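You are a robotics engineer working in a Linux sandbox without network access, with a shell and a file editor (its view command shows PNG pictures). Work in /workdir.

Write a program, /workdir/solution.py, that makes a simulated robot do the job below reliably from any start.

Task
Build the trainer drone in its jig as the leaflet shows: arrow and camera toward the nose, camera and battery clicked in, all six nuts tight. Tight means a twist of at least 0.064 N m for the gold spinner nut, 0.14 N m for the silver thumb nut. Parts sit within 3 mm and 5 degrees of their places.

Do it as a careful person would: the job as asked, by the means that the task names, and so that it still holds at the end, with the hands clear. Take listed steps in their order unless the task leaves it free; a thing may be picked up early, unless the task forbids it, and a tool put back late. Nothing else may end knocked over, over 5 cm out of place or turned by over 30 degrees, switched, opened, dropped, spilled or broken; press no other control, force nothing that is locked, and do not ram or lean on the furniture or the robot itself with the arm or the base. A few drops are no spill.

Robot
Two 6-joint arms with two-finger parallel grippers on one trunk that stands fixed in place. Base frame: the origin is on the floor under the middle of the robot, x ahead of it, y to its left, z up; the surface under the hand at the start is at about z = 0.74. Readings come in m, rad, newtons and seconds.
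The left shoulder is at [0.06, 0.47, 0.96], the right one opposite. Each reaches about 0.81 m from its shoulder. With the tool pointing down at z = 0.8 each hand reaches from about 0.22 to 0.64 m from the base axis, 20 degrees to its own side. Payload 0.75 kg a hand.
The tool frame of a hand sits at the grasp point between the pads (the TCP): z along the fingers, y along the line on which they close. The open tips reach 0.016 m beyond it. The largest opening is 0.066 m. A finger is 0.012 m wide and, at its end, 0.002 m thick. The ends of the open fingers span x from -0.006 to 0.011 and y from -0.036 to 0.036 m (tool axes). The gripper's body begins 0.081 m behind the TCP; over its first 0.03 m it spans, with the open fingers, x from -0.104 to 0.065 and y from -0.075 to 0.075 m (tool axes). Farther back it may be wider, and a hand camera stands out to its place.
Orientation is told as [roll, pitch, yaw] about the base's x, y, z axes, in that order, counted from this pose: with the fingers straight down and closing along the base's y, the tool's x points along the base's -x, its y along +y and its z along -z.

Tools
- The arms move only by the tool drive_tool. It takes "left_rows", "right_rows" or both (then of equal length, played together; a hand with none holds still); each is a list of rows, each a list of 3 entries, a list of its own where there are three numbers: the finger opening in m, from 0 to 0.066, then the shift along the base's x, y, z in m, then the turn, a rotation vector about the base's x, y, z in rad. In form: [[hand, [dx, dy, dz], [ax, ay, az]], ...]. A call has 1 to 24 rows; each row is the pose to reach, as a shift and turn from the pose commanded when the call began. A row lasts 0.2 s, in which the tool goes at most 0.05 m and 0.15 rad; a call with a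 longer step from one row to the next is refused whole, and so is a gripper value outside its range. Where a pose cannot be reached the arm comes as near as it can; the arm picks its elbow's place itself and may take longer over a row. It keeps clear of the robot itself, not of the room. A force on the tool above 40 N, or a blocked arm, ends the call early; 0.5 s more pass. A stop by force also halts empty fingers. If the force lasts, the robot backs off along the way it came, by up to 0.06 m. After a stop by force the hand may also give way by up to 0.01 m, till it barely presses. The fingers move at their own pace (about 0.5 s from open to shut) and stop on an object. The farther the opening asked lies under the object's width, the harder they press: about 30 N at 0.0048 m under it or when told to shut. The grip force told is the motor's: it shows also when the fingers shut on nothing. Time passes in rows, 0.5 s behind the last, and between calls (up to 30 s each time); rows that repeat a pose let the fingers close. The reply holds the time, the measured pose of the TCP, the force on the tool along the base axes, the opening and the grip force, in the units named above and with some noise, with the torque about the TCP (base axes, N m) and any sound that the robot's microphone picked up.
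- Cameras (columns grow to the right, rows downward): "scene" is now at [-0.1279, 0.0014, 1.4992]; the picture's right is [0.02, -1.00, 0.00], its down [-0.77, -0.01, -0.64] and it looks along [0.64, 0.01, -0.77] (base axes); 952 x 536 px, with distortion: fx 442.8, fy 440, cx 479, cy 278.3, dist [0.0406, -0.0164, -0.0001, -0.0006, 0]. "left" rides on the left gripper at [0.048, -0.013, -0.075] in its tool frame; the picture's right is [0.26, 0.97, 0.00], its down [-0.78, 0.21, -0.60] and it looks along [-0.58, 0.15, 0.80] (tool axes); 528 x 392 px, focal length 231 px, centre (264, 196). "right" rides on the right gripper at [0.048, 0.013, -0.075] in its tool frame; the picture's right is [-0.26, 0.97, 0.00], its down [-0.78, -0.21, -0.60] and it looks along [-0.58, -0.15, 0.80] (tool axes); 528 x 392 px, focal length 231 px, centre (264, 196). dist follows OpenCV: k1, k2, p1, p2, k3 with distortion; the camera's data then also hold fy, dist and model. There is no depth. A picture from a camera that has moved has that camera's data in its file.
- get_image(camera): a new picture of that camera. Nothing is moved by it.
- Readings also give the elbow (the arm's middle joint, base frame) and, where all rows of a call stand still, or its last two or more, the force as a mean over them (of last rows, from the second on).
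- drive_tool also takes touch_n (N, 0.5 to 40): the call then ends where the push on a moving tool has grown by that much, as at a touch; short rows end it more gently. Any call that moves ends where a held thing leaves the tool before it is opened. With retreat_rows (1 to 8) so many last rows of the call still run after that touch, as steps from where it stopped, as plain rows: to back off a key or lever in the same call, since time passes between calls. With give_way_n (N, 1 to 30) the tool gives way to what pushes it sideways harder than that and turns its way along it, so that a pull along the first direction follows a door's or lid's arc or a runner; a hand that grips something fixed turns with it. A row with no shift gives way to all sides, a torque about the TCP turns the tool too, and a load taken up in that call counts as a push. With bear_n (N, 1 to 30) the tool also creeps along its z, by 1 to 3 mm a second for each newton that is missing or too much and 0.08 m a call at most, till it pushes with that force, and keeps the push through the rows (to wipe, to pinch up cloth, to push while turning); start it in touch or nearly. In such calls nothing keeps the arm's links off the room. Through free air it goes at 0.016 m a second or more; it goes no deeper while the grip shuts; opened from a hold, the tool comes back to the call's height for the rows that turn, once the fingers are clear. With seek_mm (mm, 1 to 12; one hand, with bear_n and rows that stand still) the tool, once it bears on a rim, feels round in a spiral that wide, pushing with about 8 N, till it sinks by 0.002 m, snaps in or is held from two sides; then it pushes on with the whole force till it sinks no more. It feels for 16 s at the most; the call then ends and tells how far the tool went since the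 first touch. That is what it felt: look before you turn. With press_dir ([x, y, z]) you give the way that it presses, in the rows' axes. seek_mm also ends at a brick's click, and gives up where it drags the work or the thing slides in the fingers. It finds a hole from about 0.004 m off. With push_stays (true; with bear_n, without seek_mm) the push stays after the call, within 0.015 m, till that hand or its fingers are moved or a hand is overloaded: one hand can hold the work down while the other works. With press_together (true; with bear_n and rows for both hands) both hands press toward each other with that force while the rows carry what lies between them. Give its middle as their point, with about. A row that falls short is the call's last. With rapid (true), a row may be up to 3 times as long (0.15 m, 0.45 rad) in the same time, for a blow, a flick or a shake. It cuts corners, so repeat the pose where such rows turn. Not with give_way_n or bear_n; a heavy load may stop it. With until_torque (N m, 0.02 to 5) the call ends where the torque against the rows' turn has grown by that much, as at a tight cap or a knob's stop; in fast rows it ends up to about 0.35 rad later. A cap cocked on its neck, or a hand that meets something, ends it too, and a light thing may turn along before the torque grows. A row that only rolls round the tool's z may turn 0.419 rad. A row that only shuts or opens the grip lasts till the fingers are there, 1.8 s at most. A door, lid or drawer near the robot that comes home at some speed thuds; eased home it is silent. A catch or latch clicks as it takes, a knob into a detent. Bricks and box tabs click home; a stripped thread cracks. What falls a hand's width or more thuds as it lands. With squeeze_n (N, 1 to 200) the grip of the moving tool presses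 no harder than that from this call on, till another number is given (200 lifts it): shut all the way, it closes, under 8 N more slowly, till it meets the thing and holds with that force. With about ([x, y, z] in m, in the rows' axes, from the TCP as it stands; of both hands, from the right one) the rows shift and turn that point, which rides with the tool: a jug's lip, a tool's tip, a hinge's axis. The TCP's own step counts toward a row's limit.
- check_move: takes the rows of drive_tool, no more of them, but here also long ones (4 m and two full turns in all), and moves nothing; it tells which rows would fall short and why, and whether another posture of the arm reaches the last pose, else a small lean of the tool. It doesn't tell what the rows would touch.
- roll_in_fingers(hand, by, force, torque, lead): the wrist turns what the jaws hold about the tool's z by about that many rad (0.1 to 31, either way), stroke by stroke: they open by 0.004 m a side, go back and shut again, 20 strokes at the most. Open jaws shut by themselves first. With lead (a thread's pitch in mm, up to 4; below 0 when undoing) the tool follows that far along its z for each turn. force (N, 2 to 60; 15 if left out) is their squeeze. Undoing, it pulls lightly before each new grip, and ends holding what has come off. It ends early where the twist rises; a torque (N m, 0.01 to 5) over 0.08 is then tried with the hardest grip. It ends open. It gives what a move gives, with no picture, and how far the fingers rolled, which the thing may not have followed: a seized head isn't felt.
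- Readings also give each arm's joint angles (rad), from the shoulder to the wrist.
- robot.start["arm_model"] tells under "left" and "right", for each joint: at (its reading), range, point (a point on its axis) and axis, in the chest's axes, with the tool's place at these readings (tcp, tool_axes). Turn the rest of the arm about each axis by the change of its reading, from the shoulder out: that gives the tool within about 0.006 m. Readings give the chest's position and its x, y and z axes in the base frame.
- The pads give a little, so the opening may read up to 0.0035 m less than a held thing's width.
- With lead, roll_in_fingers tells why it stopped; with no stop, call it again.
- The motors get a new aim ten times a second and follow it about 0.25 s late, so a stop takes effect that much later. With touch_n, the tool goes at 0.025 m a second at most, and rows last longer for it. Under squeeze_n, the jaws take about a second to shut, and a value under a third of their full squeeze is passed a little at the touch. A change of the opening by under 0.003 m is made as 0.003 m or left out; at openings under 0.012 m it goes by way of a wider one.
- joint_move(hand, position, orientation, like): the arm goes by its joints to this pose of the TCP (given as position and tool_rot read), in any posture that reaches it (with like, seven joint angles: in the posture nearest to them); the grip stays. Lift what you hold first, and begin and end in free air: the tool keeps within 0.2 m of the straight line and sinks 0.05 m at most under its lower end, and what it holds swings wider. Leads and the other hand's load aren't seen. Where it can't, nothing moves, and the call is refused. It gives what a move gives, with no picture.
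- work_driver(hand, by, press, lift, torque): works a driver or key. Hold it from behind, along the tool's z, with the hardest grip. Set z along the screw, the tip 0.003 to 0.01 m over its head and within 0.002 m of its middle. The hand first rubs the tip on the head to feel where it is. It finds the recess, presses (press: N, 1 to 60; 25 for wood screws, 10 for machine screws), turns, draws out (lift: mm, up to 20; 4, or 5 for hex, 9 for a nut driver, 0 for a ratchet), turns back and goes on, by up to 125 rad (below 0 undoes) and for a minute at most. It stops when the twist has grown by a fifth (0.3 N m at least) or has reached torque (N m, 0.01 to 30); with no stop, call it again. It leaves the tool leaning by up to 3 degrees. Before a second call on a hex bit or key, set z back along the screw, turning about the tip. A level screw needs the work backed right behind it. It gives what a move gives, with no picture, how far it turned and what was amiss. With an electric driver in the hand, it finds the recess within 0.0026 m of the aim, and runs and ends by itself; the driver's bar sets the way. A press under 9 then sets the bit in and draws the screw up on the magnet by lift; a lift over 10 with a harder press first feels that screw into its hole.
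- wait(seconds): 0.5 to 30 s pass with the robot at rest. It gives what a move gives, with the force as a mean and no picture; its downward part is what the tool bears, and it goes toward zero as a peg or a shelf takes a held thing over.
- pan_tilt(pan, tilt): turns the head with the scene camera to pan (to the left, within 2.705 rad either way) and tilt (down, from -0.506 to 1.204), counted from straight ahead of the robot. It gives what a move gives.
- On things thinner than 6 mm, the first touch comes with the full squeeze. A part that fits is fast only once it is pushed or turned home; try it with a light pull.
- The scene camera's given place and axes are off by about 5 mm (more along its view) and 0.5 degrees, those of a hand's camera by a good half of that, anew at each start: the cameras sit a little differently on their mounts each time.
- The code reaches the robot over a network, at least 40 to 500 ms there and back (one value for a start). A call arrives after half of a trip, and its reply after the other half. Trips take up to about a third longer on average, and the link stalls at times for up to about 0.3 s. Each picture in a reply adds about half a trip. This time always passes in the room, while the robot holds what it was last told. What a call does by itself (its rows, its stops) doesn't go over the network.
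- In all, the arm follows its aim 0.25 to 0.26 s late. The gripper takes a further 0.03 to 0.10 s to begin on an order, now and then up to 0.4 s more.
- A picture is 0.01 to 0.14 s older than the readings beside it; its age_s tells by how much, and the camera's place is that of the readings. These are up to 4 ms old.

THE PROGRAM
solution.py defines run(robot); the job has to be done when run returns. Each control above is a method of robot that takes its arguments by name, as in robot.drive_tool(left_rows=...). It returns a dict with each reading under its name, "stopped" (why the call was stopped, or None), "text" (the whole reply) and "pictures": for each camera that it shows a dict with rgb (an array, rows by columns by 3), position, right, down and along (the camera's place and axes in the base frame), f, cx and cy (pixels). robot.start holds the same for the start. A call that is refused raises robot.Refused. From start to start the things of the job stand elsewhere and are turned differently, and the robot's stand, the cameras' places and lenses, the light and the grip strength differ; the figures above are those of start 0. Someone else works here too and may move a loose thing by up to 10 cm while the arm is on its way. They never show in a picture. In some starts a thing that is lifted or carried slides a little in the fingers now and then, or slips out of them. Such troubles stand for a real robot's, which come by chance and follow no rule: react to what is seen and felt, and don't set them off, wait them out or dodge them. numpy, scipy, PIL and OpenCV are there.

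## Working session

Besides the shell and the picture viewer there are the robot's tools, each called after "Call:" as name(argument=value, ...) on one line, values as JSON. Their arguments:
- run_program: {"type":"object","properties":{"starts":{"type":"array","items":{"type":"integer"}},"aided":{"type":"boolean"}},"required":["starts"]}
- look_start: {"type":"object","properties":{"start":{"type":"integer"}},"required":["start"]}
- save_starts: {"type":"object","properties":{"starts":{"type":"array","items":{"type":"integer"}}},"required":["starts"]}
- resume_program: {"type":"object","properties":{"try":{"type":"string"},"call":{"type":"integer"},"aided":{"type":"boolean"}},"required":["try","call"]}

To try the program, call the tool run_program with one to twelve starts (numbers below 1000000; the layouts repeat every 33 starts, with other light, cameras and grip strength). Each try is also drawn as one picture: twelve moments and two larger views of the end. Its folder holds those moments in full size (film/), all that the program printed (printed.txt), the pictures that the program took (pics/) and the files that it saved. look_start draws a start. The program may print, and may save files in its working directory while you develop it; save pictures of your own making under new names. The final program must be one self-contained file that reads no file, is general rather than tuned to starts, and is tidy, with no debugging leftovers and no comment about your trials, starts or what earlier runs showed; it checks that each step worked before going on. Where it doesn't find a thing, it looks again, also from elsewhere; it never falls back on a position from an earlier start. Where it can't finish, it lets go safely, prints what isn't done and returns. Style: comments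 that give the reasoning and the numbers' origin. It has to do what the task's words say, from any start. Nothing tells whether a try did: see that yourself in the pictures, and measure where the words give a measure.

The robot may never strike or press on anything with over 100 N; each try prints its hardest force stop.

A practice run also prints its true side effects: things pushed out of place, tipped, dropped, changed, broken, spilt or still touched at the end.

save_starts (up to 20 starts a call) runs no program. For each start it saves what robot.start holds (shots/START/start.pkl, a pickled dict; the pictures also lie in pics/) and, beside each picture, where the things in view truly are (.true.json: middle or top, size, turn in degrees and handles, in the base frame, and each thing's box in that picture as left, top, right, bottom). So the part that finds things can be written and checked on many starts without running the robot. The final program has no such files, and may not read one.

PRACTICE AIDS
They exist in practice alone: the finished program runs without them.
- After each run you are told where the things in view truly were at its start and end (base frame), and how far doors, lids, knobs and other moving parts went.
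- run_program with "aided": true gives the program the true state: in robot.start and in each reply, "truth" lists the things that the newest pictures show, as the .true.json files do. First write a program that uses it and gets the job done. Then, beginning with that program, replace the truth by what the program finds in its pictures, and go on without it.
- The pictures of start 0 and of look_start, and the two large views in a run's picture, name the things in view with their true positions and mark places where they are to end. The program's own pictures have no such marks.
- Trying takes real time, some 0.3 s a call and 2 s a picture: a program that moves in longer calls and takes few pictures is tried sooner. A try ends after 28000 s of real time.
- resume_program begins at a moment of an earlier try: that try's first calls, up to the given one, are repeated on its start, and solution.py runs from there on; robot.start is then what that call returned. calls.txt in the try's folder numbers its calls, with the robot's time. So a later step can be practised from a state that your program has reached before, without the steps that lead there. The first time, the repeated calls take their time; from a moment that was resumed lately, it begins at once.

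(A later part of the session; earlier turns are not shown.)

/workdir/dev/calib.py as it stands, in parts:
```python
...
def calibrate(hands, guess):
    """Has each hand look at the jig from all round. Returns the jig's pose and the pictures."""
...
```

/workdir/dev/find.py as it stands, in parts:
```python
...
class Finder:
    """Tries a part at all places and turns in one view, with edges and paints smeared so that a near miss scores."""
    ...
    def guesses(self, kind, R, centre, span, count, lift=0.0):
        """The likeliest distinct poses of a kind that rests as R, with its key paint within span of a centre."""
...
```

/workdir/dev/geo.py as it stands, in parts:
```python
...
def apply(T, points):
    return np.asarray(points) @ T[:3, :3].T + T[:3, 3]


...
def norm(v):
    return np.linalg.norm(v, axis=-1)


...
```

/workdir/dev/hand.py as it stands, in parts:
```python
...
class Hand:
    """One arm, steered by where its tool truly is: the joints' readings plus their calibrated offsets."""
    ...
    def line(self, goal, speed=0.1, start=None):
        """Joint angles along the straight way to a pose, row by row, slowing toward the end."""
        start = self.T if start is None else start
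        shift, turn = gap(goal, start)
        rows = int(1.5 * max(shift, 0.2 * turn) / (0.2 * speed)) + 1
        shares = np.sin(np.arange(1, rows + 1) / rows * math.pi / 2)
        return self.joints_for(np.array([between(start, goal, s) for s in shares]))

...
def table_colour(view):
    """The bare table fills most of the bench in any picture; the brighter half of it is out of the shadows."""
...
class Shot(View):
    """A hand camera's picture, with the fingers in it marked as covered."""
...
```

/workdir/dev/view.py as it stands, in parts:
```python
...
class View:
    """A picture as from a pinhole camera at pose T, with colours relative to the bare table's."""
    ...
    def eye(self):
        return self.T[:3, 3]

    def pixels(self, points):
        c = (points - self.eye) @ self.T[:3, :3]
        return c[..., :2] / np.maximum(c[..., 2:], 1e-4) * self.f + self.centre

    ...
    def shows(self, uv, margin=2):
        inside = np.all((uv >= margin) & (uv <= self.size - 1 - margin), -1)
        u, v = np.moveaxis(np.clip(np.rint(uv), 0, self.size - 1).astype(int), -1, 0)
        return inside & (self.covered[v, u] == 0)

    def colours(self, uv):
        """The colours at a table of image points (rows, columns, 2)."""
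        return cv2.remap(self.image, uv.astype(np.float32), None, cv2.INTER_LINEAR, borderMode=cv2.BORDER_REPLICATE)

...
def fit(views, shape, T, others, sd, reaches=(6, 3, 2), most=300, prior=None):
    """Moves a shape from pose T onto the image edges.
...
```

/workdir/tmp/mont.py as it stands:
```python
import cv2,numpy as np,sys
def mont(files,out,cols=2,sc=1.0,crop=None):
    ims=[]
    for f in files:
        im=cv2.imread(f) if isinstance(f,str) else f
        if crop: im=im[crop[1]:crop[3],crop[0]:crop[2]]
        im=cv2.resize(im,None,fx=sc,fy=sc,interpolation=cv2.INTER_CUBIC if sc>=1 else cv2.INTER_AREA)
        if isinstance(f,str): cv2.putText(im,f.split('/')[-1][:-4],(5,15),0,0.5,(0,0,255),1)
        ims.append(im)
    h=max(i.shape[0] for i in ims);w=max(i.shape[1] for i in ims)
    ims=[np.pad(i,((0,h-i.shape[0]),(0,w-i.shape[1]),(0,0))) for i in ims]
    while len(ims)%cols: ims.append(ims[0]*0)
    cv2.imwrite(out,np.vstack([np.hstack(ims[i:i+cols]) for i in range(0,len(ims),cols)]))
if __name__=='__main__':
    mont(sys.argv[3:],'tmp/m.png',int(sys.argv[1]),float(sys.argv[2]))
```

Call:
run_program(starts=[0,2,3,4,5,6,7,8], aided=true)

```text
start 0: the program ran to its end; ended at 146 s after 73 calls; force stops 0; side effects: none; picture: runs/010_start0/film.png
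truly, at the start (base frame, m): bottom plate middle [0.665, -0.165, 0.767], turned -176.0 degrees; red motor arm middle [0.364, -0.246, 0.76], turned -1.0 degrees; red motor arm middle [0.363, -0.144, 0.76], turned 82.0 degrees; grey motor arm middle [0.422, -0.346, 0.76], turned 76.0 degrees; grey motor arm middle [0.367, -0.516, 0.76], turned 72.0 degrees; clamp plate middle [0.533, -0.26, 0.765], turned -58.0 degrees; autopilot board middle [0.345, -0.029, 0.748], turned -146.0 degrees; battery plate middle [0.642, -0.459, 0.751], turned -84.0 degrees; white propeller middle [0.454, 0.327, 0.764], turned 0.0 degrees; blue propeller middle [0.586, 0.329, 0.764], turned 0.0 degrees; white propeller middle [0.454, 0.191, 0.764], turned 0.0 degrees; blue propeller middle [0.573, 0.205, 0.75], turned 6.0 degrees; yellow camera middle [0.354, 0.054, 0.751], turned 157.0 degrees; silver thumb nut middle [0.408, 0.092, 0.746], turned 147.0 degrees; silver thumb nut middle [0.523, 0.429, 0.746], turned -35.0 degrees; trainer battery middle [0.323, -0.381, 0.756], turned 45.0 degrees
truly, at the end (base frame, m): bottom plate middle [0.665, -0.165, 0.767], turned -176.0 degrees; red motor arm middle [0.364, -0.246, 0.76], turned -1.0 degrees; red motor arm middle [0.363, -0.144, 0.76], turned 82.0 degrees; grey motor arm middle [0.422, -0.346, 0.76], turned 76.0 degrees; grey motor arm middle [0.367, -0.516, 0.76], turned 72.0 degrees; clamp plate middle [0.533, -0.26, 0.765], turned -58.0 degrees; autopilot board middle [0.345, -0.029, 0.748], turned -146.0 degrees; battery plate middle [0.642, -0.459, 0.751], turned -84.0 degrees; white propeller middle [0.454, 0.327, 0.764], turned 0.0 degrees; blue propeller middle [0.586, 0.329, 0.764], turned 0.0 degrees; white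 propeller middle [0.454, 0.191, 0.764], turned 0.0 degrees; blue propeller middle [0.573, 0.205, 0.75], turned 6.0 degrees; yellow camera middle [0.354, 0.054, 0.751], turned 157.0 degrees; silver thumb nut middle [0.408, 0.092, 0.746], turned 147.0 degrees; silver thumb nut middle [0.523, 0.429, 0.746], turned -35.0 degrees; trainer battery middle [0.323, -0.381, 0.756], turned 45.0 degrees
real 55.488935470581055 8.064477078

start 2: the program ran to its end; ended at 171 s after 75 calls; force stops 0; side effects: none; picture: runs/010_start2/film.png
truly, at the start (base frame, m): bottom plate middle [0.617, -0.247, 0.774], turned 126.0 degrees; red motor arm middle [0.395, -0.292, 0.76], turned -7.0 degrees; red motor arm middle [0.343, -0.364, 0.76], turned -6.0 degrees; grey motor arm middle [0.388, -0.446, 0.76], turned 1.0 degrees; grey motor arm middle [0.473, -0.611, 0.76], turned -6.0 degrees; clamp plate middle [0.642, -0.407, 0.761], turned -91.0 degrees; autopilot board middle [0.339, 0.197, 0.748], turned 117.0 degrees; battery plate middle [0.554, -0.493, 0.755], turned -93.0 degrees; white propeller middle [0.454, 0.277, 0.764], turned 0.0 degrees; blue propeller middle [0.586, 0.279, 0.764], turned 0.0 degrees; white propeller middle [0.454, 0.141, 0.764], turned 0.0 degrees; blue propeller middle [0.586, 0.143, 0.764], turned 0.0 degrees; yellow camera middle [0.265, -0.084, 0.751], turned 161.0 degrees; silver thumb nut middle [0.384, 0.048, 0.746], turned -142.0 degrees; silver thumb nut middle [0.535, 0.058, 0.746], turned -137.0 degrees; trainer battery middle [0.355, -0.038, 0.756], turned 11.0 degrees
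truly, at the end (base frame, m): bottom plate middle [0.617, -0.247, 0.774], turned 126.0 degrees; red motor arm middle [0.395, -0.292, 0.76], turned -7.0 degrees; red motor arm middle [0.343, -0.364, 0.76], turned -6.0 degrees; grey motor arm middle [0.388, -0.446, 0.76], turned 1.0 degrees; grey motor arm middle [0.473, -0.611, 0.76], turned -6.0 degrees; clamp plate middle [0.642, -0.407, 0.761], turned -91.0 degrees; autopilot board middle [0.339, 0.197, 0.748], turned 117.0 degrees; battery plate middle [0.554, -0.493, 0.755], turned -93.0 degrees; white propeller middle [0.454, 0.277, 0.764], turned 0.0 degrees; blue propeller middle [0.586, 0.279, 0.764], turned 0.0 degrees; white propeller middle [0.454, 0.141, 0.764], turned 0.0 degrees; blue propeller middle [0.586, 0.143, 0.764], turned 0.0 degrees; yellow camera middle [0.265, -0.084, 0.751], turned 161.0 degrees; silver thumb nut middle [0.384, 0.048, 0.746], turned -142.0 degrees; silver thumb nut middle [0.535, 0.058, 0.746], turned -137.0 degrees; trainer battery middle [0.355, -0.038, 0.756], turned 11.0 degrees
real 59.564051151275635 8.451945689

start 3: the program ran to its end; ended at 137 s after 73 calls; force stops 0; side effects: none; picture: runs/010_start3/film.png
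truly, at the start (base frame, m): bottom plate middle [0.612, -0.178, 0.776], turned 140.0 degrees; red motor arm middle [0.389, -0.211, 0.76], turned -4.0 degrees; red motor arm middle [0.357, -0.281, 0.76], turned -1.0 degrees; grey motor arm middle [0.414, -0.35, 0.76], turned -10.0 degrees; grey motor arm middle [0.304, -0.402, 0.76], turned 90.0 degrees; clamp plate middle [0.56, -0.308, 0.765], turned -90.0 degrees; autopilot board middle [0.352, 0.386, 0.748], turned -30.0 degrees; battery plate middle [0.566, -0.411, 0.755], turned -91.0 degrees; white propeller middle [0.454, 0.377, 0.764], turned 0.0 degrees; blue propeller middle [0.586, 0.379, 0.764], turned 0.0 degrees; white propeller middle [0.443, 0.233, 0.767], turned -8.0 degrees; blue propeller middle [0.586, 0.243, 0.764], turned 0.0 degrees; yellow camera middle [0.487, -0.15, 0.751], turned 83.0 degrees; silver thumb nut middle [0.42, 0.426, 0.746], turned -41.0 degrees; silver thumb nut middle [0.311, 0.325, 0.746], turned -23.0 degrees; trainer battery middle [0.336, -0.149, 0.756], turned -101.0 degrees
truly, at the end (base frame, m): bottom plate middle [0.612, -0.178, 0.776], turned 140.0 degrees; red motor arm middle [0.389, -0.211, 0.76], turned -4.0 degrees; red motor arm middle [0.357, -0.281, 0.76], turned -1.0 degrees; grey motor arm middle [0.414, -0.35, 0.76], turned -10.0 degrees; grey motor arm middle [0.304, -0.402, 0.76], turned 90.0 degrees; clamp plate middle [0.56, -0.308, 0.765], turned -90.0 degrees; autopilot board middle [0.352, 0.386, 0.748], turned -30.0 degrees; battery plate middle [0.566, -0.411, 0.755], turned -91.0 degrees; white propeller middle [0.454, 0.377, 0.764], turned 0.0 degrees; blue propeller middle [0.586, 0.379, 0.764], turned 0.0 degrees; white propeller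 middle [0.443, 0.233, 0.767], turned -8.0 degrees; blue propeller middle [0.586, 0.243, 0.764], turned 0.0 degrees; yellow camera middle [0.487, -0.15, 0.751], turned 83.0 degrees; silver thumb nut middle [0.42, 0.426, 0.746], turned -41.0 degrees; silver thumb nut middle [0.311, 0.325, 0.746], turned -23.0 degrees; trainer battery middle [0.336, -0.149, 0.756], turned -101.0 degrees
real 51.239659547805786 7.733050498

start 4: the program ran to its end; ended at 155 s after 73 calls; force stops 0; side effects: none; picture: runs/010_start4/film.png
truly, at the start (base frame, m): bottom plate middle [0.524, -0.202, 0.776], turned -170.0 degrees; red motor arm middle [0.365, -0.234, 0.76], turned -7.0 degrees; red motor arm middle [0.361, -0.355, 0.76], turned 140.0 degrees; grey motor arm middle [0.398, -0.516, 0.76], turned 78.0 degrees; grey motor arm middle [0.557, -0.548, 0.76], turned -1.0 degrees; clamp plate middle [0.735, -0.284, 0.755], turned -20.0 degrees; autopilot board middle [0.375, 0.109, 0.748], turned 72.0 degrees; battery plate middle [0.569, -0.393, 0.755], turned -80.0 degrees; white propeller middle [0.454, 0.327, 0.764], turned 0.0 degrees; blue propeller middle [0.586, 0.329, 0.764], turned 0.0 degrees; white propeller middle [0.454, 0.191, 0.764], turned 0.0 degrees; blue propeller middle [0.573, 0.202, 0.765], turned 6.0 degrees; yellow camera middle [0.534, 0.093, 0.751], turned -71.0 degrees; silver thumb nut middle [0.29, 0.246, 0.746], turned 7.0 degrees; silver thumb nut middle [0.306, -0.01, 0.746], turned 144.0 degrees; trainer battery middle [0.342, -0.107, 0.756], turned -173.0 degrees
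truly, at the end (base frame, m): bottom plate middle [0.524, -0.202, 0.776], turned -170.0 degrees; red motor arm middle [0.365, -0.234, 0.76], turned -7.0 degrees; red motor arm middle [0.361, -0.355, 0.76], turned 140.0 degrees; grey motor arm middle [0.398, -0.516, 0.76], turned 78.0 degrees; grey motor arm middle [0.557, -0.548, 0.76], turned -1.0 degrees; clamp plate middle [0.735, -0.284, 0.755], turned -20.0 degrees; autopilot board middle [0.375, 0.109, 0.748], turned 72.0 degrees; battery plate middle [0.569, -0.393, 0.755], turned -80.0 degrees; white propeller middle [0.454, 0.327, 0.764], turned 0.0 degrees; blue propeller middle [0.586, 0.329, 0.764], turned 0.0 degrees; white propeller middle [0.454, 0.191, 0.764], turned 0.0 degrees; blue propeller middle [0.573, 0.202, 0.765], turned 6.0 degrees; yellow camera middle [0.534, 0.093, 0.751], turned -71.0 degrees; silver thumb nut middle [0.29, 0.246, 0.746], turned 7.0 degrees; silver thumb nut middle [0.306, -0.01, 0.746], turned 144.0 degrees; trainer battery middle [0.342, -0.107, 0.756], turned -173.0 degrees
real 56.941656827926636 7.876826337

start 5: the program ran to its end; ended at 139 s after 73 calls; force stops 0; side effects: none; picture: runs/010_start5/film.png
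truly, at the start (base frame, m): bottom plate middle [0.605, -0.159, 0.773], turned 133.0 degrees; red motor arm middle [0.298, -0.185, 0.76], turned -7.0 degrees; red motor arm middle [0.326, -0.269, 0.76], turned -27.0 degrees; grey motor arm middle [0.353, -0.396, 0.76], turned 10.0 degrees; grey motor arm middle [0.475, -0.514, 0.76], turned -4.0 degrees; clamp plate middle [0.496, -0.315, 0.765], turned -88.0 degrees; autopilot board middle [0.303, -0.001, 0.748], turned -134.0 degrees; battery plate middle [0.509, -0.392, 0.755], turned -87.0 degrees; white propeller middle [0.404, 0.377, 0.764], turned 0.0 degrees; blue propeller middle [0.536, 0.379, 0.764], turned 0.0 degrees; white propeller middle [0.393, 0.225, 0.75], turned 2.0 degrees; blue propeller middle [0.536, 0.243, 0.764], turned 0.0 degrees; yellow camera middle [0.27, 0.083, 0.751], turned -167.0 degrees; silver thumb nut middle [0.301, 0.433, 0.746], turned 77.0 degrees; silver thumb nut middle [0.28, 0.244, 0.746], turned -71.0 degrees; trainer battery middle [0.432, -0.187, 0.756], turned 175.0 degrees
truly, at the end (base frame, m): bottom plate middle [0.605, -0.159, 0.773], turned 133.0 degrees; red motor arm middle [0.298, -0.185, 0.76], turned -7.0 degrees; red motor arm middle [0.326, -0.269, 0.76], turned -27.0 degrees; grey motor arm middle [0.353, -0.396, 0.76], turned 10.0 degrees; grey motor arm middle [0.475, -0.514, 0.76], turned -4.0 degrees; clamp plate middle [0.496, -0.315, 0.765], turned -88.0 degrees; autopilot board middle [0.303, -0.001, 0.748], turned -134.0 degrees; battery plate middle [0.509, -0.392, 0.755], turned -87.0 degrees; white propeller middle [0.404, 0.377, 0.764], turned 0.0 degrees; blue propeller middle [0.536, 0.379, 0.764], turned 0.0 degrees; white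 propeller middle [0.393, 0.225, 0.75], turned 2.0 degrees; blue propeller middle [0.536, 0.243, 0.764], turned 0.0 degrees; yellow camera middle [0.27, 0.083, 0.751], turned -167.0 degrees; silver thumb nut middle [0.301, 0.433, 0.746], turned 77.0 degrees; silver thumb nut middle [0.28, 0.244, 0.746], turned -71.0 degrees; trainer battery middle [0.432, -0.187, 0.756], turned 175.0 degrees
real 52.41017150878906 8.0119689

start 6: the program ran to its end; ended at 143 s after 73 calls; force stops 0; side effects: none; picture: runs/010_start6/film.png
truly, at the start (base frame, m): bottom plate middle [0.608, -0.128, 0.773], turned 73.0 degrees; red motor arm middle [0.417, -0.21, 0.76], turned -2.0 degrees; red motor arm middle [0.435, -0.272, 0.76], turned -7.0 degrees; grey motor arm middle [0.455, -0.44, 0.76], turned 59.0 degrees; grey motor arm middle [0.362, -0.465, 0.76], turned 78.0 degrees; clamp plate middle [0.594, -0.297, 0.765], turned -87.0 degrees; autopilot board middle [0.397, -0.141, 0.748], turned -58.0 degrees; battery plate middle [0.748, -0.263, 0.745], turned -114.0 degrees; white propeller middle [0.503, 0.377, 0.764], turned 0.0 degrees; blue propeller middle [0.635, 0.379, 0.764], turned 0.0 degrees; white propeller middle [0.471, 0.212, 0.744], turned 3.0 degrees; blue propeller middle [0.636, 0.243, 0.764], turned 0.0 degrees; yellow camera middle [0.35, 0.01, 0.751], turned -17.0 degrees; silver thumb nut middle [0.427, 0.467, 0.746], turned 179.0 degrees; silver thumb nut middle [0.454, 0.123, 0.746], turned -2.0 degrees; trainer battery middle [0.389, -0.071, 0.756], turned 86.0 degrees
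truly, at the end (base frame, m): bottom plate middle [0.608, -0.128, 0.773], turned 73.0 degrees; red motor arm middle [0.417, -0.21, 0.76], turned -2.0 degrees; red motor arm middle [0.435, -0.272, 0.76], turned -7.0 degrees; grey motor arm middle [0.455, -0.44, 0.76], turned 59.0 degrees; grey motor arm middle [0.362, -0.465, 0.76], turned 78.0 degrees; clamp plate middle [0.594, -0.297, 0.765], turned -87.0 degrees; autopilot board middle [0.397, -0.141, 0.748], turned -58.0 degrees; battery plate middle [0.748, -0.263, 0.745], turned -114.0 degrees; white propeller middle [0.503, 0.377, 0.764], turned 0.0 degrees; blue propeller middle [0.635, 0.379, 0.764], turned 0.0 degrees; white propeller middle [0.471, 0.212, 0.744], turned 3.0 degrees; blue propeller middle [0.636, 0.243, 0.764], turned 0.0 degrees; yellow camera middle [0.35, 0.01, 0.751], turned -17.0 degrees; silver thumb nut middle [0.427, 0.467, 0.746], turned 179.0 degrees; silver thumb nut middle [0.454, 0.123, 0.746], turned -2.0 degrees; trainer battery middle [0.389, -0.071, 0.756], turned 86.0 degrees
real 51.478679895401 7.175291486

start 7: the program ran to its end; ended at 148 s after 76 calls; force stops 0; side effects: none; picture: runs/010_start7/film.png
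truly, at the start (base frame, m): bottom plate middle [0.529, -0.284, 0.774], turned 53.0 degrees; red motor arm middle [0.35, -0.336, 0.76], turned 18.0 degrees; red motor arm middle [0.347, -0.425, 0.76], turned 2.0 degrees; grey motor arm middle [0.399, -0.603, 0.76], turned -32.0 degrees; grey motor arm middle [0.368, -0.503, 0.76], turned -179.0 degrees; clamp plate middle [0.714, -0.393, 0.755], turned 45.0 degrees; autopilot board middle [0.613, -0.008, 0.748], turned -19.0 degrees; battery plate middle [0.555, -0.508, 0.755], turned -76.0 degrees; white propeller middle [0.454, 0.227, 0.764], turned 0.0 degrees; blue propeller middle [0.586, 0.229, 0.764], turned 0.0 degrees; white propeller middle [0.454, 0.091, 0.764], turned 0.0 degrees; blue propeller middle [0.586, 0.093, 0.764], turned 0.0 degrees; yellow camera middle [0.532, -0.009, 0.751], turned 51.0 degrees; silver thumb nut middle [0.292, -0.016, 0.746], turned 27.0 degrees; silver thumb nut middle [0.331, -0.1, 0.746], turned -122.0 degrees; trainer battery middle [0.325, -0.229, 0.756], turned -25.0 degrees
truly, at the end (base frame, m): bottom plate middle [0.529, -0.284, 0.774], turned 53.0 degrees; red motor arm middle [0.35, -0.336, 0.76], turned 18.0 degrees; red motor arm middle [0.347, -0.425, 0.76], turned 2.0 degrees; grey motor arm middle [0.399, -0.603, 0.76], turned -32.0 degrees; grey motor arm middle [0.368, -0.503, 0.76], turned -179.0 degrees; clamp plate middle [0.714, -0.393, 0.755], turned 45.0 degrees; autopilot board middle [0.613, -0.008, 0.748], turned -19.0 degrees; battery plate middle [0.555, -0.508, 0.755], turned -76.0 degrees; white propeller middle [0.454, 0.227, 0.764], turned 0.0 degrees; blue propeller middle [0.586, 0.229, 0.764], turned 0.0 degrees; white propeller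 middle [0.454, 0.091, 0.764], turned 0.0 degrees; blue propeller middle [0.586, 0.093, 0.764], turned 0.0 degrees; yellow camera middle [0.532, -0.009, 0.751], turned 51.0 degrees; silver thumb nut middle [0.292, -0.016, 0.746], turned 27.0 degrees; silver thumb nut middle [0.331, -0.1, 0.746], turned -122.0 degrees; trainer battery middle [0.325, -0.229, 0.756], turned -25.0 degrees
real 57.14619517326355 8.670714289

start 8: the program ran to its end; ended at 140 s after 73 calls; force stops 0; side effects: none; picture: runs/010_start8/film.png
truly, at the start (base frame, m): bottom plate middle [0.637, -0.175, 0.774], turned 97.0 degrees; red motor arm middle [0.38, -0.138, 0.76], turned -38.0 degrees; red motor arm middle [0.4, -0.239, 0.76], turned -1.0 degrees; grey motor arm middle [0.41, -0.494, 0.76], turned 10.0 degrees; grey motor arm middle [0.381, -0.319, 0.76], turned -21.0 degrees; clamp plate middle [0.545, -0.31, 0.765], turned -94.0 degrees; autopilot board middle [0.667, -0.093, 0.748], turned 84.0 degrees; battery plate middle [0.56, -0.387, 0.755], turned -95.0 degrees; white propeller middle [0.454, 0.377, 0.764], turned 0.0 degrees; blue propeller middle [0.586, 0.379, 0.764], turned 0.0 degrees; white propeller middle [0.444, 0.256, 0.75], turned 8.0 degrees; blue propeller middle [0.586, 0.243, 0.764], turned 0.0 degrees; yellow camera middle [0.335, 0.107, 0.751], turned -11.0 degrees; silver thumb nut middle [0.487, 0.473, 0.746], turned 20.0 degrees; silver thumb nut middle [0.36, 0.256, 0.746], turned -155.0 degrees; trainer battery middle [0.325, -0.008, 0.756], turned -33.0 degrees
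truly, at the end (base frame, m): bottom plate middle [0.637, -0.175, 0.774], turned 97.0 degrees; red motor arm middle [0.38, -0.138, 0.76], turned -38.0 degrees; red motor arm middle [0.4, -0.239, 0.76], turned -1.0 degrees; grey motor arm middle [0.41, -0.494, 0.76], turned 10.0 degrees; grey motor arm middle [0.381, -0.319, 0.76], turned -21.0 degrees; clamp plate middle [0.545, -0.31, 0.765], turned -94.0 degrees; autopilot board middle [0.667, -0.093, 0.748], turned 84.0 degrees; battery plate middle [0.56, -0.387, 0.755], turned -95.0 degrees; white propeller middle [0.454, 0.377, 0.764], turned 0.0 degrees; blue propeller middle [0.586, 0.379, 0.764], turned 0.0 degrees; white propeller middle [0.444, 0.256, 0.75], turned 8.0 degrees; blue propeller middle [0.586, 0.243, 0.764], turned 0.0 degrees; yellow camera middle [0.335, 0.107, 0.751], turned -11.0 degrees; silver thumb nut middle [0.487, 0.473, 0.746], turned 20.0 degrees; silver thumb nut middle [0.36, 0.256, 0.746], turned -155.0 degrees; trainer battery middle [0.325, -0.008, 0.756], turned -33.0 degrees
real 50.95912432670593 7.821918716
```

```bash
cd /workdir; for d in runs/010_start*; do echo $d; head -c 700 $d/out.txt; done; du -sh runs/010_start0; df -h . | tail -1
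```

```text
runs/010_start0
jig [ 0.5018 -0.0494] -0.007495324085467292 [ 0.5093 -0.0454] 14 [0.46 0.26 0.57 0.45 0.67 0.48]
[ 18.1433   2.8642   1.3687 -56.7555   2.7766  31.5012  -1.4178  -0.4305  -0.3398  -0.628   -0.0411   0.6469   1.3116  -6.6609  -0.2123]
[-17.4874   0.1893  -0.2526  36.1328  43.2642   9.2873   2.5248   0.9883   0.1378  -0.414    0.2713   0.6542  -1.5069  -5.4261   0.0648]
runs/010_start2
jig [ 0.5049 -0.0974] 0.0016091017055692128 [ 0.5152 -0.1023] 15 [0.32 0.32 0.36 0.32 0.46 0.22]
[-1.9744  1.4247  1.5392 -9.6803 10.2095 -0.7254  1.0069 -0.4964  0.2966  0.9264  0.2637  0.3564  1.3029 -3.0667  0.0049]
[ -4.5021  -3.8974   2.8452  30.1532 -11.7906  30.9707   0.2239  -0.1687  -0.3717   0.6741  -0.6411   1.3225   1.1366  -4.9594   0.208 ]
runs/010_start3
jig [0.5086 0.0088] 0.009810856523500043 [0.5075 0.0106] 13 [0.62 0.62 0.93 0.62 0.7  0.49]
[  4.678   11.4497  -4.2765 -73.1504  22.6571  -1.8921  -0.1898  -1.557    1.2094  -0.3165   1.2534   0.2571   0.055   -3.805    0.0128]
[  6.1974   3.9279  -4.4713  14.5238 -47.3311  13.7247   0.0397   1.8421  -0.0585   0.2859   0.1945   0.3156   2.5267  -4.2573   0.0944]
runs/010_start4
jig [ 0.5063 -0.049 ] -0.0014774768540286609 [ 0.5068 -0.0434] 14 [0.35 0.35 0.89 0.74 0.92 0.83]
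[ 19.0188   7.178  -12.5404 -66.2249   4.0162 -24.2297  -1.8562  -2.8404  -1.23    -0.17     1.0967   0.9743  -0.2003  -4.1694   0.1649]
[  3.5241  -1.2593   5.3403 -29.5572   5.4906 -96.9302   1.9359   3.955    0.0584   0.3197   0.4481   1.0564  -0.6797  -4.3359  -0.5242]
runs/010_start5
jig [0.457  0.0003] 0.0003629710125159257 [ 0.4577 -0.0048] 14 [0.65 0.34 0.66 0.63 0.89 0.61]
[ 19.3231  -0.131    6.3736 -74.7334  -0.069   -7.3798   0.3955  -3.491    0.6331  -0.5518  -0.3683   0.932    0.2761  -3.8511   0.0511]
[  4.8252   0.1801   3.6844 -35.5255  -2.689   44.3904  -0.2901   2.5376  -0.291   -0.5312   0.0712   1.2287  -0.2501  -4.881    0.2893]
runs/010_start6
jig [ 0.5548 -0.0045] -0.0006905245213073074 [ 0.5522 -0.0032] 11 [0.32 0.43 0.51 0.47 0.58 0.39]
[-23.3843  -6.1354   4.8297  91.2668 -24.7328  35.4287  -1.4094   1.0929  -0.6777  -0.9273   0.8046   0.5855   0.8892  -3.9026  -0.2361]
[-7.2778 -1.0631 -0.6389 -6.9248 22.926  30.6121  1.0235 -0.9086 -0.6351  0.2491  0.2601  0.0272 -2.709  -3.2607  0.2061]
runs/010_start7
jig [ 0.503  -0.1483] -0.0006780231154464551 [ 0.5149 -0.1405] 15 [0.62 0.81 0.64 0.69 0.84 0.51]
[ 14.6644   4.5913  -7.4996 -30.4097   1.2633  50.4288  -0.9978   1.4685  -0.3657   0.548    0.4308   0.5226  -0.7429  -1.2531  -0.323 ]
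[-13.9046  -1.556   -3.0758  46.6299  27.9339  17.7951   2.5223  -0.4365   0.2027   0.4718  -0.3472   1.8384  -2.8089  -7.2834   0.1238]
runs/010_start8
jig [0.5151 0.0035] 0.0005956368916487122 [0.5143 0.0037] 13 [0.5  0.34 0.96 0.72 0.89 0.5 ]
[ 15.6526   8.753   -6.7461 -77.0555 -29.2505   7.234   -0.4941  -3.1781  -0.2613  -1.3077   0.6094   0.95    -0.6902  -7.327   -0.0491]
[  6.4376   9.4757  -8.3554 -21.9051 -34.0496 -14.3878   0.3877   3.2124   0.061   -0.1787   0.3066   0.8443   0.3379  -8.2753  -0.0995]
38M	runs/010_start0
/dev/vda        252G  2.1G   80G   3% /
```

```bash
cd /workdir; cat > tmp/sv.py <<'EOF'
import sys;sys.path.insert(0,'dev')
from dbg import *;from calib import *
import json,time
NAMES={'yellow camera':'camera','silver thumb nut':'thumb nut','trainer battery':'battery'}
def truths(D):
    seen={}
    for l in D['truth']+[D['truth0'],D.get('truth2')]:
        for t in (l or []): seen[(t['name'],tuple(t['centre']))]=t
    return [(NAMES.get(n,n),np.array(c),t) for (n,c),t in seen.items()]
def load(d):
    D=pickle.load(open(d+'/d.pkl','rb'));s=int(d.split('start')[-1])%33
    class Rb: start=pickle.load(open(f'shots/{s}/start.pkl','rb'))
    H={h:Hand(Rb,h) for h in D['cal']};S=[]
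    for h in H:
        off,H[h].mount,H[h].told_mount,H[h].white=D['cal'][h][:4];H[h].calibrate(np.r_[off,np.zeros(15-len(off))])
    for h,p,w,tag in D['shots']: H[h].width=w;S.append(Shot(H[h],p));S[-1].tag=tag
    v=View(D['scene'],1.0);v=View(D['scene'],table_colour(v))
    if 'jig0' in D: v.T=D['jig']@inv(D['jig0'])@v.T
    return D,H,S,v
def mosaic(S,res=0.0012):
    g=np.stack([*np.meshgrid(np.arange(.72,-.72,-res),np.arange(.88,.15,-res))[::-1]],-1);g=np.dstack([g,np.full(g.shape[:2],.745)])
    im=np.zeros(g.shape,np.float32);best=np.full(g.shape[:2],9.)
    for v in S:
        uv=v.pixels(g);d=norm(g-v.eye);d=d*d/(v.eye[2]-.74);k=v.shows(uv)&(d<best);im[k]=v.colours(uv)[k];best[k]=d[k]
    return np.clip(im[...,::-1]*165,0,255).astype(np.uint8).copy(),best
if __name__=='__main__':
    D,H,S,v=load(sys.argv[1]);cv2.imwrite('tmp/m.png',mosaic([s for s in S if s.tag=='survey'])[0])
EOF
cat > tmp/t21.py <<'EOF'
from sv import *
D,H,S,v=load(sys.argv[1]);TR=truths(D);print(len(TR))
SV=[s for s in S if s.tag=='survey']
def best_views(views,kind,T,n=3):
    P=apply(T,kind.shape.a[::max(1,len(kind.shape.a)//30)]);c=apply(T,kind.shape.middle)
    w=np.array([x.shows(x.pixels(P)).mean()**2/norm(x.eye-c) for x in views])
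    return [views[i] for i in np.argsort(-w)[:n] if w[i]>0.3*w.max()]
F=Finder(v);jb=[(JIG.shape,D['jig'])]
for kind,n in KIT.items():
    t=time.time();G=sorted([g for R in kind.rests for g in F.guesses(kind,R,(0.51,-0.03),(0.3,0.66),n+3)],key=lambda g:-g[0])[:n+3];t1=time.time()-t;out=[]
    for sc,T in G:
        sd=[.01,.01,.008,.1,.1,.2] if kind.slants else FLAT
        T1,m1,_=fit([v],kind.shape,T,jb,sd,(4,2))
        V=best_views(S,kind,T1);T2,m2,L=fit(V,kind.shape,T1,jb,sd,(10,6,3,2))
        c=apply(T2,kind.shape.middle);d=min([norm(c-x) for nm,x,_ in TR if nm==kind.name]+[9])
        out.append(f'{"*" if d<.02 else " "}{sc:.2f}/{m1:.2f}/{m2:.2f}'+(f'({d*1e3:.0f})' if d<.02 else ''))
    print(f'{kind.name:16s}{t1:.2f} {time.time()-t:.2f}',' '.join(out))
EOF
for s in 0 3 6; do python tmp/t21.py runs/010_start$s; done
```

```text
16
bottom plate    0.26 0.64 *0.74/0.66/0.66(3)  0.54/0.21/0.15  0.46/0.32/0.24  0.45/0.33/0.26
red motor arm   0.31 0.78 *0.58/0.50/0.58(4)  0.54/0.22/0.17  0.49/0.24/0.12  0.46/0.27/0.20  0.46/0.27/0.17
grey motor arm  0.25 0.68  0.66/0.42/0.32 *0.64/0.35/0.28(6)  0.62/0.25/0.25  0.60/0.36/0.25  0.59/0.33/0.19
clamp plate     0.22 0.51 *0.73/0.65/0.72(4)  0.51/0.34/0.28  0.49/0.34/0.26  0.48/0.31/0.18
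camera          0.71 0.84 *0.76/0.57/0.52(5) *0.74/0.67/0.66(3) *0.73/0.55/0.54(3) *0.66/0.47/0.52(5)
autopilot board 0.29 0.63 *0.68/0.44/0.42(4) *0.67/0.55/0.59(4) *0.66/0.45/0.41(4) *0.62/0.48/0.50(4)
battery plate   0.26 0.51 *0.70/0.61/0.65(5) *0.61/0.50/0.62(5) *0.44/0.32/0.24(5)  0.42/0.30/0.32
battery         0.30 0.58 *0.64/0.62/0.66(5) *0.45/0.48/0.67(5)  0.43/0.24/0.14  0.42/0.21/0.13
blue propeller  0.24 0.68 *0.86/0.80/0.35(18) *0.85/0.80/0.51(2)  0.56/0.56/0.43  0.54/0.52/0.52  0.51/0.34/0.17
white propeller 0.26 0.60  0.94/0.84/0.67  0.92/0.84/0.80  0.69/0.43/0.36  0.69/0.51/0.37  0.65/0.48/0.41
spinner nut     0.40 0.61  0.83/0.68/0.30  0.80/0.72/0.30  0.79/0.64/0.37  0.78/0.63/0.36  0.77/0.69/0.29  0.75/0.64/0.50  0.74/0.65/0.37
thumb nut       0.29 0.43  0.87/0.64/0.54  0.85/0.70/0.55  0.83/0.60/0.54  0.83/0.69/0.53 *0.82/0.76/0.80(2)
16
bottom plate    0.25 0.58 *0.76/0.63/0.62(11)  0.51/0.30/0.25  0.46/0.22/0.20  0.46/0.20/0.15
red motor arm   0.28 0.66  0.56/0.34/0.31  0.50/0.32/0.24  0.49/0.23/0.13  0.46/0.19/0.13  0.46/0.21/0.18
grey motor arm  0.28 0.67 *0.73/0.49/0.37(18) *0.69/0.48/0.39(11)  0.61/0.39/0.31  0.58/0.33/0.21  0.56/0.32/0.16
clamp plate     0.21 0.41 *0.77/0.70/0.63(12) *0.77/0.72/0.63(12)  0.51/0.38/0.29  0.48/0.12/0.19
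camera          0.82 0.97 *0.86/0.70/0.64(10) *0.83/0.67/0.48(12) *0.80/0.63/0.48(10)  0.71/0.48/0.29
autopilot board 0.29 0.51 *0.67/0.56/0.58(8) *0.66/0.48/0.45(8) *0.66/0.47/0.45(8) *0.62/0.52/0.51(8)
battery plate   0.25 0.54 *0.74/0.64/0.61(13) *0.71/0.64/0.61(13)  0.39/0.28/0.29 *0.38/0.32/0.26(19)
battery         0.27 0.57 *0.67/0.61/0.50(9) *0.63/0.62/0.58(9)  0.45/0.25/0.19 *0.43/0.44/0.50(9)
blue propeller  0.25 0.68  0.88/0.81/0.37  0.86/0.78/0.31  0.55/0.56/0.76  0.54/0.55/0.32  0.52/0.32/0.19
white propeller 0.34 0.75 *0.90/0.84/0.82(9) *0.84/0.79/0.69(9)  0.72/0.50/0.38  0.71/0.61/0.65  0.67/0.51/0.42
spinner nut     0.42 0.65  0.90/0.62/0.45  0.87/0.61/0.51  0.86/0.60/0.48  0.85/0.63/0.46  0.85/0.66/0.54  0.84/0.67/0.53  0.84/0.72/0.52
thumb nut       0.31 0.45  0.88/0.55/0.36 *0.87/0.83/0.70(7)  0.86/0.63/0.48  0.85/0.72/0.51  0.84/0.64/0.56
16
bottom plate    0.28 0.60 *0.63/0.59/0.48(5)  0.47/0.20/0.10  0.45/0.21/0.14  0.43/0.25/0.09
red motor arm   0.24 0.57 *0.69/0.50/0.43(3) *0.61/0.50/0.47(5)  0.54/0.51/0.41  0.53/0.49/0.38  0.50/0.30/0.17
grey motor arm  0.22 0.66 *0.85/0.70/0.59(3) *0.81/0.66/0.57(5) *0.71/0.49/0.26(20)  0.68/0.49/0.36  0.67/0.44/0.19
clamp plate     0.25 0.49 *0.77/0.68/0.55(5) *0.72/0.66/0.56(6)  0.57/0.36/0.19  0.55/0.35/0.21
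camera          0.59 0.72 *0.62/0.58/0.45(7) *0.62/0.71/0.55(3) *0.59/0.42/0.29(5) *0.59/0.60/0.47(3)
autopilot board 0.24 0.54 *0.66/0.45/0.35(4) *0.65/0.50/0.45(3) *0.63/0.42/0.33(4) *0.60/0.45/0.39(4)
battery plate   0.21 0.58 *0.62/0.56/0.48(5)  0.41/0.35/0.21  0.41/0.37/0.20  0.36/0.26/0.15
battery         0.22 0.50 *0.73/0.67/0.45(4) *0.73/0.68/0.45(4)  0.49/0.35/0.23 *0.49/0.63/0.45(4)
blue propeller  0.21 0.62 *0.88/0.78/0.81(6) *0.85/0.77/0.34(18)  0.60/0.56/0.82 *0.59/0.55/0.42(13) *0.54/0.37/0.20(19)
white propeller 0.23 0.60 *0.92/0.84/0.83(5)  0.88/0.84/0.65  0.77/0.63/0.40  0.73/0.58/0.44  0.73/0.60/0.50
spinner nut     0.33 0.64  0.87/0.66/0.63  0.86/0.80/0.30  0.85/0.57/0.31  0.84/0.63/0.32  0.84/0.74/0.41  0.84/0.62/0.28  0.81/0.50/0.29
thumb nut       0.24 0.35  0.88/0.65/0.48  0.87/0.73/0.41  0.87/0.00/0.48 *0.86/0.81/0.73(5)  0.85/0.74/0.48
```

```bash
cd /workdir; cat > tmp/t22.py <<'EOF'
from sv import *
ims=[]
for s in (0,3):
    D,H,S,v=load(f'runs/010_start{s}');ims.append(np.clip(v.image[...,::-1]*165,0,255).astype(np.uint8))
cv2.imwrite('tmp/m.png',np.vstack(ims))
EOF
python tmp/t22.py
```

```text
(no output)
```

View /workdir/tmp/m.png

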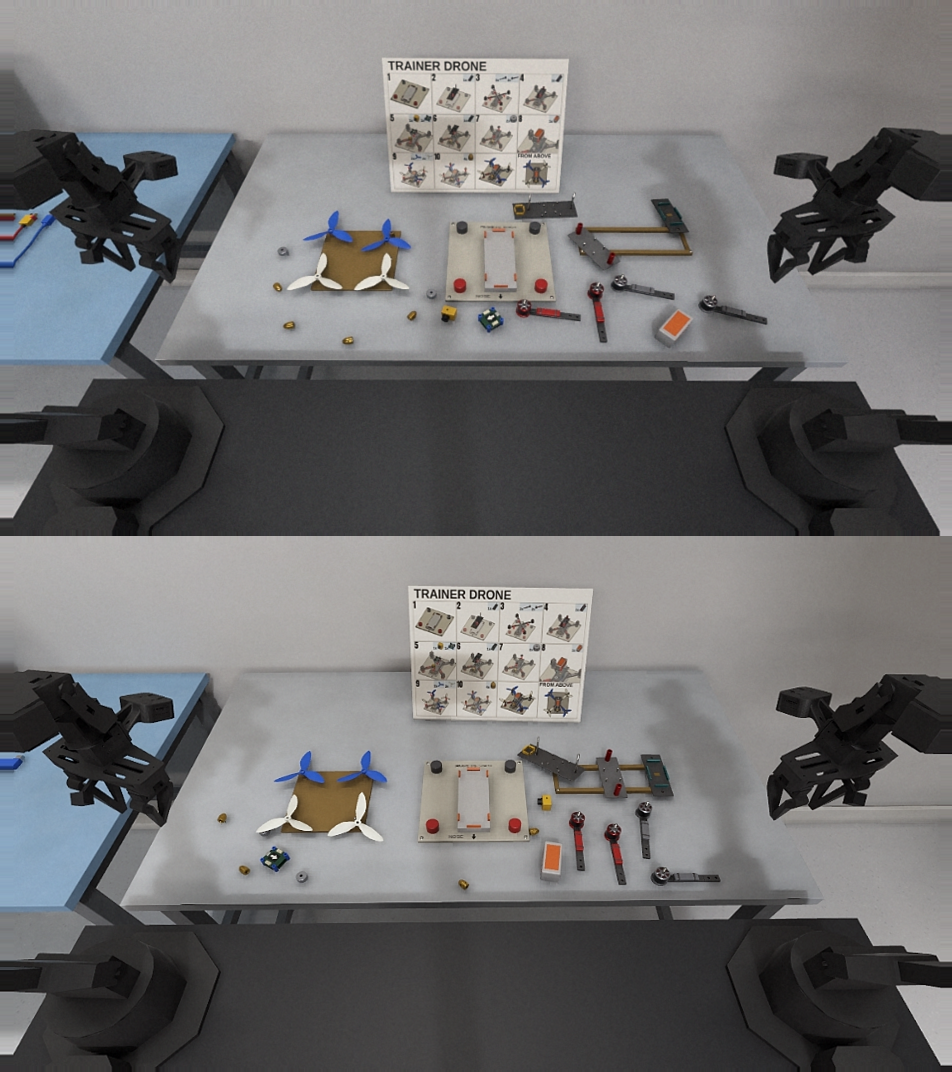

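```bash
cd /workdir; cat > tmp/t23.py <<'EOF'
from sv import *
D,H,S,v=load('runs/010_start6');J=D['jig']
def rect(s,x0,x1,y0,y1,z,res=0.0004):
    g=np.stack([*np.meshgrid(np.arange(y1,y0,-res),np.arange(x1,x0,-res))[::-1]],-1);g=apply(J,np.dstack([g,np.full(g.shape[:2],z)]))
    uv=s.pixels(g);im=np.clip(s.colours(uv)[...,::-1]*165,0,255).astype(np.uint8);im[~s.shows(uv)]=90
    for y in np.arange(np.ceil(y0*50)/50,y1,.02): u=int((y1-y)/res);cv2.line(im,(u,0),(u,6),(0,0,255));cv2.putText(im,f'{y*1e3:.0f}',(u-12,16),0,.3,(0,0,255))
    for x in np.arange(np.ceil(x0*50)/50,x1,.02): u=int((x1-x)/res);cv2.line(im,(0,u),(6,u),(0,0,255));cv2.putText(im,f'{x*1e3:.0f}',(8,u+3),0,.3,(0,0,255))
    return im,s.shows(uv).mean()
out=[]
for box in((-.02,.14,-.5,-.16,.01),(-.11,.12,.19,.43,.006)):
    r=sorted([rect(s,*box) for s in S if s.tag=='survey'],key=lambda x:-x[1]);out.append(r[0][0])
    if box[2]>0: out[-1]=np.hstack([r[0][0],r[1][0]])
w=max(o.shape[1] for o in out);cv2.imwrite('tmp/m.png',np.vstack([np.pad(o,((0,0),(0,w-o.shape[1]),(0,0))) for o in out]))
EOF
python tmp/t23.py
```

```text
(no output)
```

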